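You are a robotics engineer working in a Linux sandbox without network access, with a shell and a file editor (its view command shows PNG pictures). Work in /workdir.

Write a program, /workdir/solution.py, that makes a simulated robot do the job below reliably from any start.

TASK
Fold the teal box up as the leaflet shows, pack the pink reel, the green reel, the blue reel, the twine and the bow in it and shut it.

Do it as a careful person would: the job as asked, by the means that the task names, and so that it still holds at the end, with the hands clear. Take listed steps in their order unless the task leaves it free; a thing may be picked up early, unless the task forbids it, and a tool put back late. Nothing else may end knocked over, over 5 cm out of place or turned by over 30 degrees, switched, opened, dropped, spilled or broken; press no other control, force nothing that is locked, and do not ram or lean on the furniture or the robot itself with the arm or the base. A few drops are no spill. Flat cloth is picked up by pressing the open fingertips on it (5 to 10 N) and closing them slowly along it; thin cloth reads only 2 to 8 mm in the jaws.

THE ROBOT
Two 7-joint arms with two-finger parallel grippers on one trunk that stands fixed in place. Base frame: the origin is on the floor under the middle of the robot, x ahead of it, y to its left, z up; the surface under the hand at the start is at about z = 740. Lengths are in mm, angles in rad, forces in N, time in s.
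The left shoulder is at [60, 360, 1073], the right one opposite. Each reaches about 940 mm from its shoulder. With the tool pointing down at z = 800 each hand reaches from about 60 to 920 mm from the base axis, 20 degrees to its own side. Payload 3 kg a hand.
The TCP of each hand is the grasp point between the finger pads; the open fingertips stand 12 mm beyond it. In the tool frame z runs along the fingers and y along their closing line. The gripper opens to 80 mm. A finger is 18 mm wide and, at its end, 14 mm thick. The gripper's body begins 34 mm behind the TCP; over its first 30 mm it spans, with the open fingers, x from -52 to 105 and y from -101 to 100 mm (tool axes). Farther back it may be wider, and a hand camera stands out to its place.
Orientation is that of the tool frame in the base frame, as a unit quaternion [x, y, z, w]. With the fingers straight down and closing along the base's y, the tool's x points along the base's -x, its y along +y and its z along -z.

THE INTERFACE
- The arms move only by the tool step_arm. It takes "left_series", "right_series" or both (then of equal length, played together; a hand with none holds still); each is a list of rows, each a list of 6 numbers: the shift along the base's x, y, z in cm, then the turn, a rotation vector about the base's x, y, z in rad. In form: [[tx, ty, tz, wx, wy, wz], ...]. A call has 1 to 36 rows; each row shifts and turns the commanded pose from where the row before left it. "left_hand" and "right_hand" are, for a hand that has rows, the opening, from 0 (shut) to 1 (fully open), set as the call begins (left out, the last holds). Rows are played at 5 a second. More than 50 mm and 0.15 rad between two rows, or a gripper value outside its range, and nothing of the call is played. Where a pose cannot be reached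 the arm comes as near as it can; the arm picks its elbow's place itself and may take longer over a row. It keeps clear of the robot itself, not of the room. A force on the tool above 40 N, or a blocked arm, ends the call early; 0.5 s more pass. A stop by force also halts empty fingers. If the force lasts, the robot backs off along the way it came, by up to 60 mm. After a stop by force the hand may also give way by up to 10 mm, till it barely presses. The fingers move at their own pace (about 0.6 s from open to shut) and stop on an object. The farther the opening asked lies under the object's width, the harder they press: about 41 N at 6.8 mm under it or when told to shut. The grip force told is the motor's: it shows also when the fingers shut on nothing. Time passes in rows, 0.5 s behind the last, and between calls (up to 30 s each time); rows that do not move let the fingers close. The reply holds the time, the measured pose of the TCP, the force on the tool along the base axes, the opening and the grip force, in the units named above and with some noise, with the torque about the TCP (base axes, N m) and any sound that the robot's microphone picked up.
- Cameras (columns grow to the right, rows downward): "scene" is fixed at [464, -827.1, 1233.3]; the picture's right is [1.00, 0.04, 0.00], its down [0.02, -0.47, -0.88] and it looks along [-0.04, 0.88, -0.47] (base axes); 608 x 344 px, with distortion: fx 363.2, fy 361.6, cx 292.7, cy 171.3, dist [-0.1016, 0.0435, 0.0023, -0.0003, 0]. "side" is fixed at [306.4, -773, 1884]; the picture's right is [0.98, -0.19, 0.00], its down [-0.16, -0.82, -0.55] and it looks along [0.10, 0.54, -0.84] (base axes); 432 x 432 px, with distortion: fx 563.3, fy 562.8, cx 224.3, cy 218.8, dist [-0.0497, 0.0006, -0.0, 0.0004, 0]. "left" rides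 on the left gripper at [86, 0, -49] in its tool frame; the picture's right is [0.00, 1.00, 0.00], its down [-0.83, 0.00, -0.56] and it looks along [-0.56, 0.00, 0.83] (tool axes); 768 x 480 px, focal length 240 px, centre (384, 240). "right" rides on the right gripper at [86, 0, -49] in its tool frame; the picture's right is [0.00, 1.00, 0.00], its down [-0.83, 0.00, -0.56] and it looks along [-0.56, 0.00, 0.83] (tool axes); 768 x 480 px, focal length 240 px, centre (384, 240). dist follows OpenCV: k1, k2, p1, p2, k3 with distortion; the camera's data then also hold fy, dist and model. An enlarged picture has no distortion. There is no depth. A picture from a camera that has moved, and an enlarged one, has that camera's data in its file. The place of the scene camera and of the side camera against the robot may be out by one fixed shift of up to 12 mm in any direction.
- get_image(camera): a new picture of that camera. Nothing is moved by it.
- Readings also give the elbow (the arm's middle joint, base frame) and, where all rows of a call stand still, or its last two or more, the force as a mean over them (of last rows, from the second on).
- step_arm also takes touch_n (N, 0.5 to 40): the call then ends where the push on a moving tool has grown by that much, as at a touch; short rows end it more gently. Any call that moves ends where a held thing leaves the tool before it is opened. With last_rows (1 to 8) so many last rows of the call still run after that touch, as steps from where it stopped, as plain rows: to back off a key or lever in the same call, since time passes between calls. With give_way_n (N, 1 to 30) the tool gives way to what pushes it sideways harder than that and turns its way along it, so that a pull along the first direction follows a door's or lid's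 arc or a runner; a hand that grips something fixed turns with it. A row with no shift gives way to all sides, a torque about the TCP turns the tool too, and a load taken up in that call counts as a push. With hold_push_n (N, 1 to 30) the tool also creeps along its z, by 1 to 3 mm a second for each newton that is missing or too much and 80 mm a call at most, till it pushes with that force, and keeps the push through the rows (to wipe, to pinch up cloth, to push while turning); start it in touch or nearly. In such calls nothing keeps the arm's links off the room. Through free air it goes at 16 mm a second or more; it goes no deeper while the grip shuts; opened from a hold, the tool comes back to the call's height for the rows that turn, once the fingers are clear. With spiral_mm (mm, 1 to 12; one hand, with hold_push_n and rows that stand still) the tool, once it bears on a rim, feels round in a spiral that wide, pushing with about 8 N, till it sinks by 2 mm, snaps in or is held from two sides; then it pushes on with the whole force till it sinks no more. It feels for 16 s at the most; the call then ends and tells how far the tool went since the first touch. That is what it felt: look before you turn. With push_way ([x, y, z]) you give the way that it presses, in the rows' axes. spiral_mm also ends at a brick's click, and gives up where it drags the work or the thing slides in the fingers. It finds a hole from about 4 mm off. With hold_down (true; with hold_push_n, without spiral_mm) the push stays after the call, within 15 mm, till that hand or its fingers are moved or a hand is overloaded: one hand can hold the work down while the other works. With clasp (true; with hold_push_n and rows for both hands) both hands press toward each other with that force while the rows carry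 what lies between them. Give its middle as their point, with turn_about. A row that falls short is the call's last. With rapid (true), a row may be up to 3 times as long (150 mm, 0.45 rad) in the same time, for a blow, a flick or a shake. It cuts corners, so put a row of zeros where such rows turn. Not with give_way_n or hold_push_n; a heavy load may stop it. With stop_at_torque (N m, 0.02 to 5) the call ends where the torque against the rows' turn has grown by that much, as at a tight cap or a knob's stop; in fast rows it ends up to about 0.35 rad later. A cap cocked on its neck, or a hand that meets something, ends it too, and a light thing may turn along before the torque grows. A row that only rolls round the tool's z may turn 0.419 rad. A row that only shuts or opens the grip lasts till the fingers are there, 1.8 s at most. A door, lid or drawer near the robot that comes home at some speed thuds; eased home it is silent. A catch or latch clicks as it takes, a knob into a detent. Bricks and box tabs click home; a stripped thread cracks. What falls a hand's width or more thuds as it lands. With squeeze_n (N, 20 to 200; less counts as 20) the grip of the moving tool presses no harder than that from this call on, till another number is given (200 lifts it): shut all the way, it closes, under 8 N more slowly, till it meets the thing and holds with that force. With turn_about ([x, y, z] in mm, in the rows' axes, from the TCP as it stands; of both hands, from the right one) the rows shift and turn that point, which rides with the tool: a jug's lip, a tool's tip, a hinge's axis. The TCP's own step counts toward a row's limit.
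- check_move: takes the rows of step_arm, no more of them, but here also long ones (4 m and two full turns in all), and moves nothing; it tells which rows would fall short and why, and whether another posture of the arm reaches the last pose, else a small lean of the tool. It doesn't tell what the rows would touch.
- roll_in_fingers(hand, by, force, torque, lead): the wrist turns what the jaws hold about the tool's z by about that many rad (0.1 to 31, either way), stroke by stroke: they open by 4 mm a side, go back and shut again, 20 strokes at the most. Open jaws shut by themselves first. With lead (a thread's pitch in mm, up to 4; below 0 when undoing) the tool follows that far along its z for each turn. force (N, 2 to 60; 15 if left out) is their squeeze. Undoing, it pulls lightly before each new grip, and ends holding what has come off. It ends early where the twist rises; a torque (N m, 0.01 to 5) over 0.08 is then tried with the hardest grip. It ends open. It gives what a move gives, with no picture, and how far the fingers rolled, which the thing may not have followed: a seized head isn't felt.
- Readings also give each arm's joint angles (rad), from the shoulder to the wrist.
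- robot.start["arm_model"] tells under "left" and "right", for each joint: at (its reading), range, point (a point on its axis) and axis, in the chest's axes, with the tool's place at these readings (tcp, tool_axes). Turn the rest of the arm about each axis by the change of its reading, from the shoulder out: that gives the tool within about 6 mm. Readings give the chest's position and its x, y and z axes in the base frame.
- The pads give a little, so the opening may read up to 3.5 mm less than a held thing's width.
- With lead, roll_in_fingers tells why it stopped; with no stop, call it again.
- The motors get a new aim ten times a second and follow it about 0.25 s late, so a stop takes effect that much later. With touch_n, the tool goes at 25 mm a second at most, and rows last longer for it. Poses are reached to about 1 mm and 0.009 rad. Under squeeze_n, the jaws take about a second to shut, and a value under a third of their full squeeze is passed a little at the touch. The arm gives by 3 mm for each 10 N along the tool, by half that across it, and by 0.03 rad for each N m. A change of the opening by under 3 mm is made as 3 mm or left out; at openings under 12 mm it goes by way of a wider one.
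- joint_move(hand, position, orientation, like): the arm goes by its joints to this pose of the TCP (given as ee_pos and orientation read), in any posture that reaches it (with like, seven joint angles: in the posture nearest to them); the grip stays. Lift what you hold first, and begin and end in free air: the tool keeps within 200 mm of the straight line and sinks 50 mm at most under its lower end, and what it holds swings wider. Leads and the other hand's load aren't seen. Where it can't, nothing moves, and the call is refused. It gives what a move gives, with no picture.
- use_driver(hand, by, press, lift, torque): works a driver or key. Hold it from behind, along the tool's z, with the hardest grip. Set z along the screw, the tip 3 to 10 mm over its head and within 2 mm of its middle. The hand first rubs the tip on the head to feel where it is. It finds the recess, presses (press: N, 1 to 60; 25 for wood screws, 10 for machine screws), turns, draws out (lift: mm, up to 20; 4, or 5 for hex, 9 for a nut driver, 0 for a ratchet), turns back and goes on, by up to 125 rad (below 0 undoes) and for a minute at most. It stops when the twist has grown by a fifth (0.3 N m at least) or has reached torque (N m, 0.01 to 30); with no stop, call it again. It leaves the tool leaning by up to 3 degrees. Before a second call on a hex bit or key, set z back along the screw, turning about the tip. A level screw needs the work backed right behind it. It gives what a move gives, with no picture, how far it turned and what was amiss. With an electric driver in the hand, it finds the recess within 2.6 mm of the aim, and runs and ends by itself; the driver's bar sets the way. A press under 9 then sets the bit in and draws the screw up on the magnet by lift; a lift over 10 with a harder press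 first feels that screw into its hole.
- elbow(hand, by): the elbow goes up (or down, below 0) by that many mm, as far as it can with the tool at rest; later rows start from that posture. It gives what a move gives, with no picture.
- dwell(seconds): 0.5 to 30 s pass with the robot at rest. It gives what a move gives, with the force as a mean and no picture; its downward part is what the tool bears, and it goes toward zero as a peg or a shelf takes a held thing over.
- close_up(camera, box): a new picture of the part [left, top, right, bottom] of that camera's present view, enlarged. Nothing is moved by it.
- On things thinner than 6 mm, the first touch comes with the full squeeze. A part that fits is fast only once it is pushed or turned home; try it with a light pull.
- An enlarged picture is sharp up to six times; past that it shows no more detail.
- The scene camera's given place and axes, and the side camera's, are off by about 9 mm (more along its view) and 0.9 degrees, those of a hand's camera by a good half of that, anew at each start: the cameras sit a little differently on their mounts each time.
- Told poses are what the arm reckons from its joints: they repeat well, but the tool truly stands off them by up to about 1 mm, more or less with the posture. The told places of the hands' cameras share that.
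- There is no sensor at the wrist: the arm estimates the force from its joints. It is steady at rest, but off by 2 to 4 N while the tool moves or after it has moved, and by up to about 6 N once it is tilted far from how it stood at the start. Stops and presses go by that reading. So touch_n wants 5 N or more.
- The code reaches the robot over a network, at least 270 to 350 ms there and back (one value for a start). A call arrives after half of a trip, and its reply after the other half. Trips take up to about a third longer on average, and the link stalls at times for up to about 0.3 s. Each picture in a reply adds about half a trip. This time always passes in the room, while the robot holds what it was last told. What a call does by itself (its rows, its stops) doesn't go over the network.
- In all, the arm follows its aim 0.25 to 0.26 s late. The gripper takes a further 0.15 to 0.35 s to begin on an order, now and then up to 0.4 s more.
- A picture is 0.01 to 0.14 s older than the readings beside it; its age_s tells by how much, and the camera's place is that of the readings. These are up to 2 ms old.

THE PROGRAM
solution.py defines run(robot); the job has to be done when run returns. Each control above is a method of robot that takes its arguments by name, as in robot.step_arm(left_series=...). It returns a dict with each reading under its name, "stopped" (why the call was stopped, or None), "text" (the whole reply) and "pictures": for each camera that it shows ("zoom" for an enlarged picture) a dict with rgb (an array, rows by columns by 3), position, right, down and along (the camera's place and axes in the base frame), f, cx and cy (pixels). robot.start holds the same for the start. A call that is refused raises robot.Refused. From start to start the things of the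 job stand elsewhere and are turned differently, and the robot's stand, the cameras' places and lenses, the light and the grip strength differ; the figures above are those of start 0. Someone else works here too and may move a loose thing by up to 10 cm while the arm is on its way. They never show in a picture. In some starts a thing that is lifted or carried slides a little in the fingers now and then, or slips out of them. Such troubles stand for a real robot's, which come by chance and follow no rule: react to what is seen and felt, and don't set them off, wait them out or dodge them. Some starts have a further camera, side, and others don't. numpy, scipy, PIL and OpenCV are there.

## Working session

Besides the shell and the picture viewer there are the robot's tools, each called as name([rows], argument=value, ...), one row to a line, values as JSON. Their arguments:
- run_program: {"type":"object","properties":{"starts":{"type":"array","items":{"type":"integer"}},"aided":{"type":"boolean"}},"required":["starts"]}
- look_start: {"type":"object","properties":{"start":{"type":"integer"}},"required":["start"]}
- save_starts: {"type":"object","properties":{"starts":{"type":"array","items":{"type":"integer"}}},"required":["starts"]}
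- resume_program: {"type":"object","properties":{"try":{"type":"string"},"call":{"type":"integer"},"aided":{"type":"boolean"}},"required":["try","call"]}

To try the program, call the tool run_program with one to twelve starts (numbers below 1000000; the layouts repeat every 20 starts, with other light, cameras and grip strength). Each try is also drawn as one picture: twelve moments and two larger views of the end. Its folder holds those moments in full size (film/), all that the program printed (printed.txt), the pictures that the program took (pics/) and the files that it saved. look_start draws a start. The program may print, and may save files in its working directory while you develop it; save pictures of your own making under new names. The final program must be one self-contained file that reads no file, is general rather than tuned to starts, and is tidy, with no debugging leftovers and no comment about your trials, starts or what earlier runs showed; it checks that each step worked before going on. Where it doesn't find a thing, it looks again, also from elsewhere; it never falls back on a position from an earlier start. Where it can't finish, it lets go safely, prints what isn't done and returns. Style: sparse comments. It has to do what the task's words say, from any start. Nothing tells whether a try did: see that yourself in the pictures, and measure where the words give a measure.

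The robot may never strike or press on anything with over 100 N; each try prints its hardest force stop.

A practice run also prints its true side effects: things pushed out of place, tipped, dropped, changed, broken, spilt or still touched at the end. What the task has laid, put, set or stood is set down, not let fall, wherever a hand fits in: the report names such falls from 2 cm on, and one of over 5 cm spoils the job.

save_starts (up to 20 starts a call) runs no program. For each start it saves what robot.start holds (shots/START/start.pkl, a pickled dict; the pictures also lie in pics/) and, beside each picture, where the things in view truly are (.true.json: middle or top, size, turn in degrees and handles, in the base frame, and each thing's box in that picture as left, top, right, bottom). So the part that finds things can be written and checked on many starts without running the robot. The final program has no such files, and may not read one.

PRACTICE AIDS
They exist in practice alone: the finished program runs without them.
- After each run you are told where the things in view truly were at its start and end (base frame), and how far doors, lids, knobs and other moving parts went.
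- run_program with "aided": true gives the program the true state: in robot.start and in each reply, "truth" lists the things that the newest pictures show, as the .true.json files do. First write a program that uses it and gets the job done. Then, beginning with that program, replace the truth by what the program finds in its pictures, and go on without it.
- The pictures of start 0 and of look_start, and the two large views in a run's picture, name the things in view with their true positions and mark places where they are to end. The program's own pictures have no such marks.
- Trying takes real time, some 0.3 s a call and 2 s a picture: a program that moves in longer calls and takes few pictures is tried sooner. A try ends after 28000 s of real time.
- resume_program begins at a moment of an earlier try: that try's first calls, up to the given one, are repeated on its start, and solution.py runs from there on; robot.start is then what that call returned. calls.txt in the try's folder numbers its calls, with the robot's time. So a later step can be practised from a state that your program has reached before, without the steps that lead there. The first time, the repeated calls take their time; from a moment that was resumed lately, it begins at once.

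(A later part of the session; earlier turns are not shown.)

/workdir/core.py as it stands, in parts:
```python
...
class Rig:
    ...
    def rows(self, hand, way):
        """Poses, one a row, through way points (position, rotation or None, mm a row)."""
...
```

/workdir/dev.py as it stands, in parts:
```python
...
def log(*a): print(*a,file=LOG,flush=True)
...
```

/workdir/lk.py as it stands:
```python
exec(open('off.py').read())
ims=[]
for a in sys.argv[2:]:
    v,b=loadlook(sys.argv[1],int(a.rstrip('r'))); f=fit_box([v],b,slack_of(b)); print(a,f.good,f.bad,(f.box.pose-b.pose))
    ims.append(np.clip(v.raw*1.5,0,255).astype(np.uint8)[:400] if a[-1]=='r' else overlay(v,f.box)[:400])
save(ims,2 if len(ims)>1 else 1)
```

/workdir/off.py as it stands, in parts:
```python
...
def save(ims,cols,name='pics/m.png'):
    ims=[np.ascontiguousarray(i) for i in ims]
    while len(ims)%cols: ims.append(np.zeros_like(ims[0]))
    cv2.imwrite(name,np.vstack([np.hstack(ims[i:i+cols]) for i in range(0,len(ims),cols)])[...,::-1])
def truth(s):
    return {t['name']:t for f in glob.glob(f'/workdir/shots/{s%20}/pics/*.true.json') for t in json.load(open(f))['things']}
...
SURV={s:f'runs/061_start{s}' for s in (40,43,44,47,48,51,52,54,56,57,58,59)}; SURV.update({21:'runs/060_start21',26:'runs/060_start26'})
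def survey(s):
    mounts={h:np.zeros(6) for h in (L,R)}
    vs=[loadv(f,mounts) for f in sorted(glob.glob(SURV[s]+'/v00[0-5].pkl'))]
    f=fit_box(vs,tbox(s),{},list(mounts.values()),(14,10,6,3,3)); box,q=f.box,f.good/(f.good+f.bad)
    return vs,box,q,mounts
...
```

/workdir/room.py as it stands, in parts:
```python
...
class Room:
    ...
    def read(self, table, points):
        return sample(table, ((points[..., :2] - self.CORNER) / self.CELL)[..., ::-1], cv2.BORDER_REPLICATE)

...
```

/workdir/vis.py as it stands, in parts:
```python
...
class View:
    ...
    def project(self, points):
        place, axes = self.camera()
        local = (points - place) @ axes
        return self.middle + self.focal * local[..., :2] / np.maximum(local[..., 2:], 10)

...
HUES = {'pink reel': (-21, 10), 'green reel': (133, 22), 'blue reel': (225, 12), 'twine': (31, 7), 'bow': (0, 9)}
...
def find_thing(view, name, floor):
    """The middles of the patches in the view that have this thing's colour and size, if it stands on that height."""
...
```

```bash
cd /workdir; cat > lg.sh <<'E'
#!/bin/bash
# lg.sh RUN : summary ; lg.sh RUN t0 t1 : detail
f=$(ls -d runs/$1*)/log.txt
if [ -z "$2" ]; then grep -v "^    t" $f | grep -v "^  look" | cut -c1-${W:-110}; else awk -v a=$2 -v b=$3 '/^    t/{t=substr($1,2)+0} t>=a&&t<=b' $f | cut -c3-${W:-190}; fi
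E
chmod +x lg.sh; ./lg.sh 063_start44; ./lg.sh 063_start47; ./lg.sh 063_start47 45 75;  ./lg.sh 063_start47 410 431
```

```text
  find v1 moved[528.9,-184.3,147.4] err[9.1,-1.0,0.4]
STEP 0 the near side t45 [537.4,-190.3,147.3]
 SLIDE [537.4,-190.3,147.3] [524.0,-210.0,180.0]
  find v8 moved[6.5,-12.2,18.7] err[-1.4,0.4,0.1]
 SLID [544.3,-202.7,166.1]
STEP 1 the far side t149 [543.7,-202.2,165.6]
! t151 a hand met more force than it should @do/hold/release
  find v13 moved[-0.1,-0.8,-0.2] err[-1.8,0.5,-0.6] s+=86/86 be+=-35/-33 fe+=-35/-35
STEP 2 the near front ear t238 [542.8,-203.8,165.0]
STEP 3 the far front ear t287 [541.0,-202.7,164.5]
 SLIDE [541.0,-202.7,164.5] [540.0,-200.0,185.0]
  find v22 moved[10.4,6.7,11.0] err[-2.0,0.5,-0.4] s+=81/81 be+=-35/-35 fe+=91/94 s-=80/79
 SLID [551.0,-196.6,175.6]
 SLIDE [551.0,-196.6,175.6] [540.0,-200.0,185.0]
  find v25 moved[0.4,-1.5,2.2] err[-1.9,0.7,-0.0] s+=81/81 be+=-35/-34 fe+=91/94 s-=80/78
 SLID [550.9,-196.8,178.0]
 SLIDE [550.9,-196.8,178.0] [540.0,-200.0,185.0]
  find v28 moved[1.2,-1.6,0.9] err[-1.4,1.1,0.1] s+=81/81 be+=-35/-34 fe+=91/94 s-=80/78
 SLID [551.4,-197.2,179.1]
! t372 there is no room @make_room
  find v30 moved[0.2,-0.2,-0.0] err[-1.6,1.3,0.0] s+=81/81 be+=-35/-34 fe+=91/94 s-=80/78
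 SLIDE [551.6,-197.3,179.0] [540.0,-200.0,185.0]
  find v33 moved[-0.8,-1.0,0.8] err[-1.1,0.8,0.1] s+=81/81 be+=-35/-34 fe+=91/94 s-=80/78
 SLID [550.1,-196.8,180.1]
 SLIDE [550.1,-196.8,180.1] [540.0,-200.0,185.0]
  find v36 moved[-1.0,-4.6,0.8] err[-1.2,0.3,0.2] s+=81/81 fe+=91/94 be+=-35/-34 s-=80/78
 SLID [548.3,-200.3,181.2]
 SLIDE [548.3,-200.3,181.2] [540.0,-200.0,185.0]
  find v39 moved[-0.1,-0.9,0.2] err[-1.5,1.1,-0.3] s+=81/81 fe+=91/94 be+=-35/-34 s-=80/78
 SLID [547.5,-200.1,181.7]
! t455 there is no room @make_room
  find v41 moved[0.2,-0.1,-0.0] err[-1.6,1.2,-0.3] s+=81/81 fe+=91/94 be+=-35/-34 s-=80/78
 SLIDE [547.7,-200.2,181.7] [540.0,-200.0,185.0]
  find v44 moved[0.6,-1.1,0.3] err[-2.1,1.2,0.2] s+=81/81 fe+=91/94 be+=-35/-34 s-=80/78
 SLID [547.2,-200.1,182.2]
 SLIDE [547.2,-200.1,182.2] [540.0,-200.0,185.0]
  find v47 moved[0.3,-1.0,0.1] err[-1.2,0.9,-0.5] s+=81/81 fe+=91/94 be+=-35/-34 s-=80/78
 SLID [546.2,-199.9,182.5]
STEP 4 the front wall t570 [545.4,-198.4,182.6]
STEP 5 the far back ear t706 [544.5,-200.3,182.0]
STEP 6 the near back ear t758 [544.6,-199.4,182.1]
STEP 7 the flap t788 [545.6,-198.7,182.0]
 SLIDE [545.6,-198.7,182.0] [548.0,-100.0,180.0]
  find v65 moved[-1.8,71.7,1.9] err[-1.7,0.2,0.4] s+=89/87 be+=93/94 fe+=90/91 top=82/81 inner=97/97 front=89/
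 SLID [542.7,-126.0,184.4]
 SLIDE [542.7,-126.0,184.4] [548.0,-100.0,180.0]
  find v68 moved[3.1,17.2,-2.4] err[-1.2,0.7,0.2] be+=92/93 s+=89/87 fe+=90/91 top=82/81 inner=97/97 be-=93/92
 SLID [545.2,-107.7,182.2]
STEP 8 the far wing t917 [545.3,-108.0,182.5]
STEP 9 the near wing t989 [546.1,-108.3,181.5]
STEP 10 the back wall t1082 [546.0,-106.9,183.6]
! t1111 the box is not where it was @do/hold/come_down
  find v1 moved[541.9,-31.9,197.4] err[-2.8,0.7,0.4]
STEP 0 the near side t44 [538.1,-31.8,197.7]
 SLIDE [538.1,-31.8,197.7] [532.0,-40.0,180.0]
  find v8 moved[-18.0,-5.8,-5.4] err[1.5,-0.5,0.2]
 SLID [520.4,-37.9,192.2]
 SLIDE [520.4,-37.9,192.2] [532.0,-40.0,180.0]
  find v11 moved[-3.5,-1.8,-2.0] err[1.7,-0.8,0.2]
 SLID [517.2,-39.5,190.2]
 SLIDE [517.2,-39.5,190.2] [532.0,-40.0,180.0]
  find v14 moved[-0.5,0.8,-1.4] err[0.8,-0.8,-0.2]
 SLID [517.1,-39.3,188.8]
! t133 there is no room @make_room
  find v16 moved[-0.1,0.0,0.0] err[0.9,-0.9,-0.2]
STEP 1 the far side t218 [516.3,-38.1,188.4]
STEP 2 the near front ear t292 [514.3,-40.3,187.3]
STEP 3 the far front ear t343 [514.4,-39.9,187.5]
STEP 4 the front wall t373 [514.2,-40.2,187.6]
! t431 the front wall did not rise @do/lift
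  find v32 moved[-3.4,1.5,0.2] err[0.5,-0.7,0.3] be+=-34/-33 s+=81/80 fe+=93/94 top=5/0 front=9/11
! t554 the box is not where it was @do/look/look
  find v39 moved[-3.2,1.2,-0.4] err[0.8,-1.2,0.0] be+=-34/-32 s+=86/84 fe+=93/93 top=5/0 front=8/10
! t678 the box is not where it was @do/look/look
  find v46 moved[-2.1,2.1,-0.4] err[1.2,-0.7,-0.2] be+=-34/-33 s+=86/86 fe+=93/94 top=5/0 front=8/10
! t802 the box is not where it was @do/look/look
  find v53 moved[-2.7,1.5,-0.1] err[1.0,-1.0,-0.2] be+=-34/-33 s+=86/86 fe+=93/94 top=5/0 front=8/10
  t53 hover R[-27.7,113.9,129.3] e[0.3,-0.1,-0.7] F[-0.4,0.3,0.5] g80 
look v6 r moved[0.3,-0.2,-0.0] err[0.6,-0.1,0.6]
  t64 sink R[-28.3,113.7,21.7] e[-0.3,-0.3,-0.3] F[0.1,1.3,-0.6] g80 
  t67 touch R[-28.4,113.7,15.2] e[0.0,0.0,0.0] F[-0.4,0.5,-0.1] g80 touch
  t69 slide R[-30.2,113.2,15.4] e[-1.8,-0.5,0.2] F[-2.9,-1.3,10.7] g80 
  t72 slide R[-27.7,113.9,125.0] e[0.7,0.2,-5.0] F[0.5,-0.8,-1.4] g80 
  t411 touch L[-25.0,-196.8,13.6] e[0.0,0.0,0.0] F[0.6,-1.9,0.7] g0 r[41.9,90.9,15.1] e[-1.8,0.1,-0.3] F[-2.3,3.3,20.0] g80 touch
  t413 lift L[-25.2,-196.3,12.7] e[-0.2,-2.6,-0.1] F[1.2,-8.6,1.0] g0 r[41.9,91.0,15.1] e[-1.8,0.3,-0.3] F[-2.4,3.8,19.7] g80 
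  t424 lift L[-24.7,-128.5,102.5] e[0.3,-0.6,-0.1] F[0.9,-0.4,0.4] g0 r[42.0,91.2,15.1] e[-1.6,0.5,-0.3] F[-2.1,4.0,20.1] g80 
  t427 lift L[-25.0,-212.0,46.6] e[0.0,-0.4,-0.1] F[0.9,1.1,2.1] g0 r[42.0,91.2,15.1] e[-1.6,0.5,-0.3] F[-1.8,4.1,20.4] g80 
  t430 lift L[-24.7,-212.1,130.0] e[0.3,-0.5,0.0] F[-0.2,1.3,0.1] g0 r[42.0,91.1,15.1] e[-1.7,0.4,-0.3] F[-1.8,4.1,20.6] g80 
look v30 l moved[0.2,-0.8,-0.4] err[-0.7,1.0,0.1] be+=-34/-34 s+=81/80 be-=-33/-33 top=5/0 s-=81/81
t431 the front wall did not rise @do/lift
```

```bash
cd /workdir; ./lg.sh 063_start44 143 156; echo; ./lg.sh 063_start44 1078 1130; python3 lk.py 063_start44 $(ls runs/063_start44/v*.pkl | tail -2 | sed 's/.*v0*//; s/.pkl//')
```

```text
  t146 fold_up L[127.1,-59.0,46.1] e[-0.3,-0.4,-0.2] F[-1.5,0.7,-0.5] g0 r[-32.1,57.9,15.7] e[-2.5,-0.4,0.0] F[-5.0,0.2,23.6] g80 
  t148 fold_up L[127.5,-58.6,129.5] e[0.1,0.0,-0.5] F[-1.1,-0.7,0.2] g0 r[-31.9,57.8,15.7] e[-2.4,-0.5,0.0] F[-4.3,0.4,24.2] g80 
look v11 l moved[0.5,-0.8,-0.5] err[-0.7,0.0,-0.4] fe+=-35/-35 s+=86/86 be+=-35/-33
EP 1 the far side t149 [543.7,-202.2,165.6]
  t151 release R[-31.2,57.2,15.6] e[0.0,0.0,0.0] F[-1.7,-0.1,2.1] g80 stopped in row 2 (right hand): the force on the tool passed its limit at 40 N (the readings are from after the stop); 
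t151 a hand met more force than it should @do/hold/release
  t154 let_go L[128.6,-57.8,190.0] e[0.0,0.0,0.0] F[-1.1,0.6,0.1] g0 r[-31.4,57.1,15.6] e[-0.2,-0.1,0.0] F[-1.9,-0.6,1.8] g80 
  t156 let_go R[-30.6,58.0,189.6] e[0.8,-0.2,-0.4] F[-1.3,-0.9,0.0] g80 

  t1079 fold_up l[-1.6,146.5,17.3] e[-5.5,1.9,-0.1] F[-2.3,-1.6,23.6] g70 R[119.8,248.5,36.7] e[-1.0,0.3,-0.2] F[-1.5,-0.0,0.3] g0 
  t1081 fold_up l[-1.6,146.5,17.3] e[-5.5,1.9,-0.1] F[-2.5,-1.4,23.8] g70 R[120.3,248.4,129.5] e[-0.5,0.2,-0.5] F[-0.9,0.3,0.0] g0 
look v78 r moved[0.3,0.8,0.5] err[-1.0,-0.0,0.6] be-=93/92 be+=92/93 w-=95/96 w+=94/97 flap=50/50 s-=89/86 s+=89/88
EP 10 the back wall t1082 [546.0,-106.9,183.6]
  t1086 release L[5.3,145.2,113.4] e[-0.3,-0.2,-16.6] F[-0.3,1.4,-1.1] g70 
  t1088 stand_by L[-0.3,-149.9,189.4] e[-0.3,0.1,-0.6] F[0.7,1.2,0.7] g70 
  t1092 hover R[-0.2,295.0,128.9] e[-0.2,0.1,-1.1] F[-1.5,0.5,1.0] g36 
look v79 r moved[-5.3,1.9,-0.5] err[1.3,-0.1,0.1] flap=50/50 top=82/81 w-=95/95 w+=94/96 front=89/90 inner=97/97 fe-=90/93 fe+=90/91
  t1099 sink R[-0.0,294.5,28.3] e[-0.0,-0.4,0.1] F[-0.7,0.2,1.1] g36 
  t1102 do R[-0.6,290.7,32.5] e[-0.6,0.4,5.6] F[1.8,0.8,15.1] g6 
  t1105 hover L[0.4,-77.7,129.6] e[0.4,0.3,-0.4] F[-1.0,0.4,1.8] g80 r[-0.6,290.4,32.8] e[-0.6,0.1,5.9] F[1.9,-0.5,16.4] g5 
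look v80 l moved[0.0,0.0,0.0] err[2.0,13.9,0.1] flap=53/50 top=82/81 inner=97/97 front=89/90 fe+=90/91 fe-=90/93 w+=94/96 w-=95/95
  t1111 do R[-1.8,289.9,36.3] e[-1.8,-0.3,9.4] F[-1.1,0.2,-0.8] g40 
t1111 the box is not where it was @do/hold/come_down
  t1114 let_go L[0.6,-88.2,190.1] e[0.4,0.4,0.1] F[0.1,0.7,-0.1] g80 r[-1.6,290.0,36.5] e[-1.6,-0.2,9.6] F[-0.6,-0.1,-0.1] g40 
  t1117 let_go R[0.0,299.2,180.4] e[1.5,0.2,-9.6] F[-3.1,-0.1,0.5] g40 
  t1121 look_over L[-369.7,-200.9,350.1] e[0.0,0.0,0.0] F[0.3,1.0,1.2] g80 R[-458.7,295.5,351.3] e[0.0,0.0,0.0] F[-1.7,0.4,0.5] g80 out of reach right hand out of reach, approached as far 
  t1122 look_over L[-370.3,-199.3,350.1] e[0.0,0.0,0.0] F[0.9,1.4,0.0] g80 R[-457.4,294.9,351.2] e[0.0,0.0,0.0] F[-1.6,0.6,0.8] g80 out of reach right hand out of reach, approached as far 
79 211 38 [-5.23  1.94 -0.54]
80 105 108 [ 2.38  8.92 -0.07]
```

View /workdir/pics/m.png

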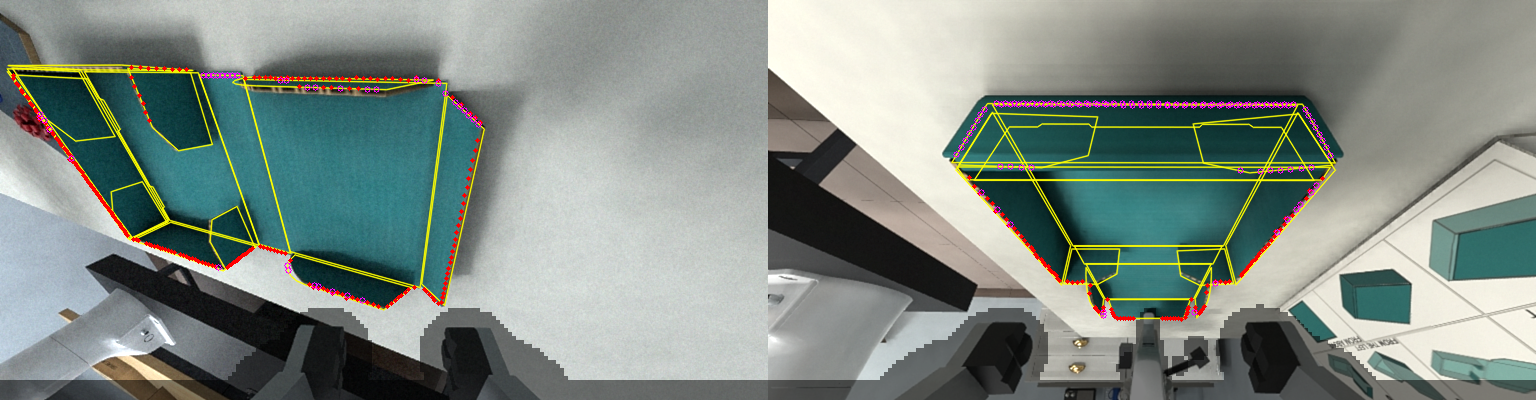

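```bash
cd /workdir
cat > t9.py <<'E'
exec(open('off.py').read())
import collections
print(collections.Counter(n for s in range(20) for n in truth(s) if not n.startswith('teal box')))
for s in SURV:
    vs,box,q,m=survey(s); T=truth(s); o=''
    for name in HUES:
        o+=' |'
        for v in vs:
            c=find_thing(v,name,8)
            if name not in T: o+=f' ?{len(c)}'; continue
            e=[np.linalg.norm(p[:2]-T[name]['centre'][:2]) for p in c]
            o+=' '+(','.join(f'{x:.0f}' for x in e) or '-')
    print(s,o)
E
python3 t9.py
```

```text
Counter({'pink reel': 20, 'green reel': 20, 'blue reel': 20, 'twine': 20, 'bow': 20, 'gift wrap work board': 13, 'box leaflet': 10, 'yellow t-shirt': 9})
40  | 3 10 3 - 2 - | 2 1 2 - 2 - | 3 2 4 - 3 - | 2 1 2 - 0 - | 1 5 2 - 5 -
43  | 5 5 4 - 13 - | 4 3 3 - 3 - | 2 3 4 - 2 - | 3 4 3 - 2 - | 3 4 - - - -
44  | 3 2 - - - - | 9 5 - - - - | 4 4 1 - - - | 5 388,3 1 - 8 - | 1 3 5 - 6 -
47  | 10 4 2 - 0 - | 14 5 2 - 12 - | 2 2 2 - 1 - | 8 5 1 - 1 - | 7 - 5 - 4 -
48  | 2 3 2 - 1 - | 2 2 2 - 1 - | 3 2 1 - 3 - | 2,510,662 0 2 - 2 598 | 1 6 4 - 6 -
51  | 2 2 4 - 1 - | 2 3 1 - 3 - | 1 0 2 - 5 - | 4,908 2 0 - 2 - | 5 5 4 - 3 -
52  | 2 2 2 - 0 - | 1 3 1 - 1 - | 4 3 1 - 14 - | 2,892 2 3 - 1011 - | 6 1 - - - -
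54  | 1 1 3 - 14 - | 2 0 1 - 2 - | 2 1 3 - 0 - | 2,876,498 2 2 - 1 - | 2 6 5 - 4 -
56  | 3 2 3 - 1 - | 3 3 2 - 2 - | 4 2 3 - 0 - | 6,376 3 1 - - - | 6 - 6 - - -
57  | 1 3 1 - 2 - | 2 3 2 - - - | 0 3 2 - 16 - | 3 2 - - - - | - - - - - -
58  | 11 4 1 - - - | 10 2 6 - 2 - | 4 4 2 - 4 - | 4,1037,1069 2 1 - 1 - | 2 3 3 - 7 -
59  | 2 1 3 - 1 - | 1 1 2 - 2 - | 1 1 1 - 2 - | 1 1 2 - 1,920 - | 4 4 3 - 4 -
21  | - 11 - - 2 - | 7 6 - - 2 - | 4 - - - - - | 6 6,838,555 - - 13,989 - | - - - - - -
26  | 1 2 3 - 4 - | 9 6 5 - - - | 2 1 4 - 5 - | 5,422 4 2 - 8 - | 5 6 3 - 4 -
```

```bash
cd /workdir; cat > t9.py <<'E'
exec(open('off.py').read())
ims=[]
for s,k in ((57,0),(57,2),(21,0),(21,4),(43,2),(52,4),(44,0),(47,1)):
    vs,box,q,m=survey(s); T=truth(s); v=vs[k]
    c=v.project(np.array(T['blue reel']['centre'])).astype(int); im=np.clip(v.rgb*1.6,0,255).astype(np.uint8); im[v.open==0]//=2
    hue,sat,val=cv2.split(cv2.cvtColor(v.rgb,cv2.COLOR_RGB2HSV)); 
    u=v.project(np.array(T['bow']['centre'])).astype(int); w=(slice(u[1]-6,u[1]+7),slice(u[0]-6,u[0]+7))
    print(s,k,np.percentile((hue[w]+180)%360-180,[10,50,90]),np.percentile(sat[w],[10,50,90]))
    im=np.pad(im,((100,100),(100,100),(0,0)))[c[1]+40:c[1]+160,c[0]+20:c[0]+180]; ims.append(cv2.resize(im,None,fx=2.2,fy=2.2))
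save(ims,4)
E
python3 t9.py
```

```text
57 0 [-12.64  -4.47  -3.8 ] [0.37 0.68 0.78]
57 2 [-148.95 -147.71 -146.  ] [0.06 0.06 0.07]
21 0 [-13.13  -3.9   -2.75] [0.29 0.64 0.78]Traceback (most recent call last):
  File "/workdir/t9.py", line 8, in <module>
    print(s,k,np.percentile((hue[w]+180)%360-180,[10,50,90]),np.percentile(sat[w],[10,50,90]))
              ~~~~~~~~~~~~~^^^^^^^^^^^^^^^^^^^^^^^^^^^^^^^^^
    return _quantile_unchecked(
        a, q, axis, out, overwrite_input, method, keepdims, weights)
    return _ureduce(a,
                    func=_quantile_ureduce_func,
    ...<5 lines>...
                    overwrite_input=overwrite_input,
                    method=method)
    r = func(a, **kwargs)
    result = _quantile(arr,
                       quantiles=q,
    ...<2 lines>...
                       out=out,
                       weights=wgt)
    slices_having_nans = np.isnan(arr[-1, ...])
                                  ~~~^^^^^^^^^
IndexError: index -1 is out of bounds for axis 0 with size 0
```

View /workdir/pics/m.png

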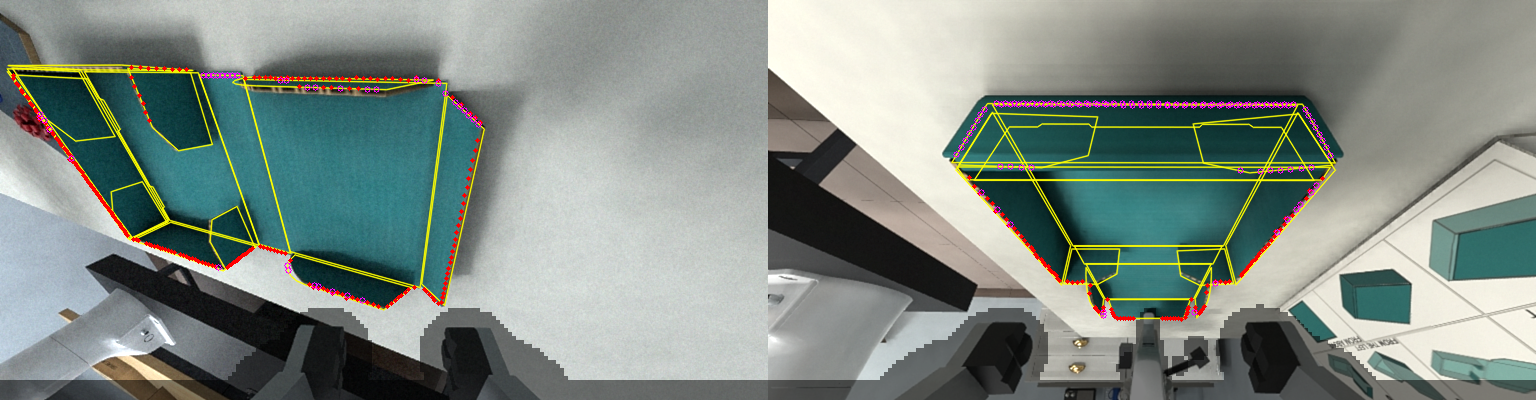

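```bash
cd /workdir; cat > t9.py <<'E'
exec(open('off.py').read())
ims=[]
for s,k in ((57,0),(57,1),(21,0),(21,1),(43,2),(52,4),(44,0),(47,1)):
    vs,box,q,m=survey(s); T=truth(s); v=vs[k]
    c=v.project(np.array(T['blue reel']['centre'])).astype(int); im=np.clip(v.rgb*1.6,0,255).astype(np.uint8); im[v.open==0]//=2
    hue,sat,val=cv2.split(cv2.cvtColor(v.rgb,cv2.COLOR_RGB2HSV)); o=''
    for n in HUES:
        u=v.project(np.array(T[n]['centre'])).astype(int); w=(slice(u[1]-7,u[1]+8),slice(u[0]-7,u[0]+8)); h=hue[w][sat[w]>.4]
        if h.size: o+=f" {n[:3]}{np.percentile((h+90)%360-90,[10,50,90]).round()}"
    print(s,k,o)
    im=np.pad(im,((100,100),(100,100),(0,0)))[c[1]+40:c[1]+160,c[0]+20:c[0]+180]; ims.append(cv2.resize(im,(352,264)))
save(ims,4)
E
python3 t9.py
```

```text
57 0  pin[-18. -18. -17.] gre[131. 132. 134.] blu[223. 224. 227.] twi[28. 29. 30.] bow[-8. -4. -4.]
57 1  pin[-19. -18. -17.] gre[132. 134. 137.] blu[222. 223. 225.] twi[29. 31. 32.] bow[-7. -5. -3.]
21 0  pin[-18. -17. -17.] gre[130. 132. 136.] blu[223. 224. 226.] twi[29. 30. 30.] bow[-7. -4. -3.]
21 1  pin[-18. -16. -15.] gre[129. 131. 136.] twi[29. 31. 32.] bow[-6. -3. -1.]
43 2  pin[-21. -19. -19.] gre[132. 133. 134.] blu[222. 224. 226.] twi[30. 30. 32.] bow[-5. -4. -3.]
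52 4  pin[-17. -16. -15.] gre[128. 131. 134.]
44 0  pin[-18. -17. -16.] gre[130. 132. 137.] blu[223. 224. 227.] twi[29. 30. 30.] bow[-5. -3. -2.]
47 1  pin[-18. -17. -16.] gre[130. 133. 135.] blu[223. 224. 226.] twi[29. 30. 31.] bow[-6. -3. -2.]
```

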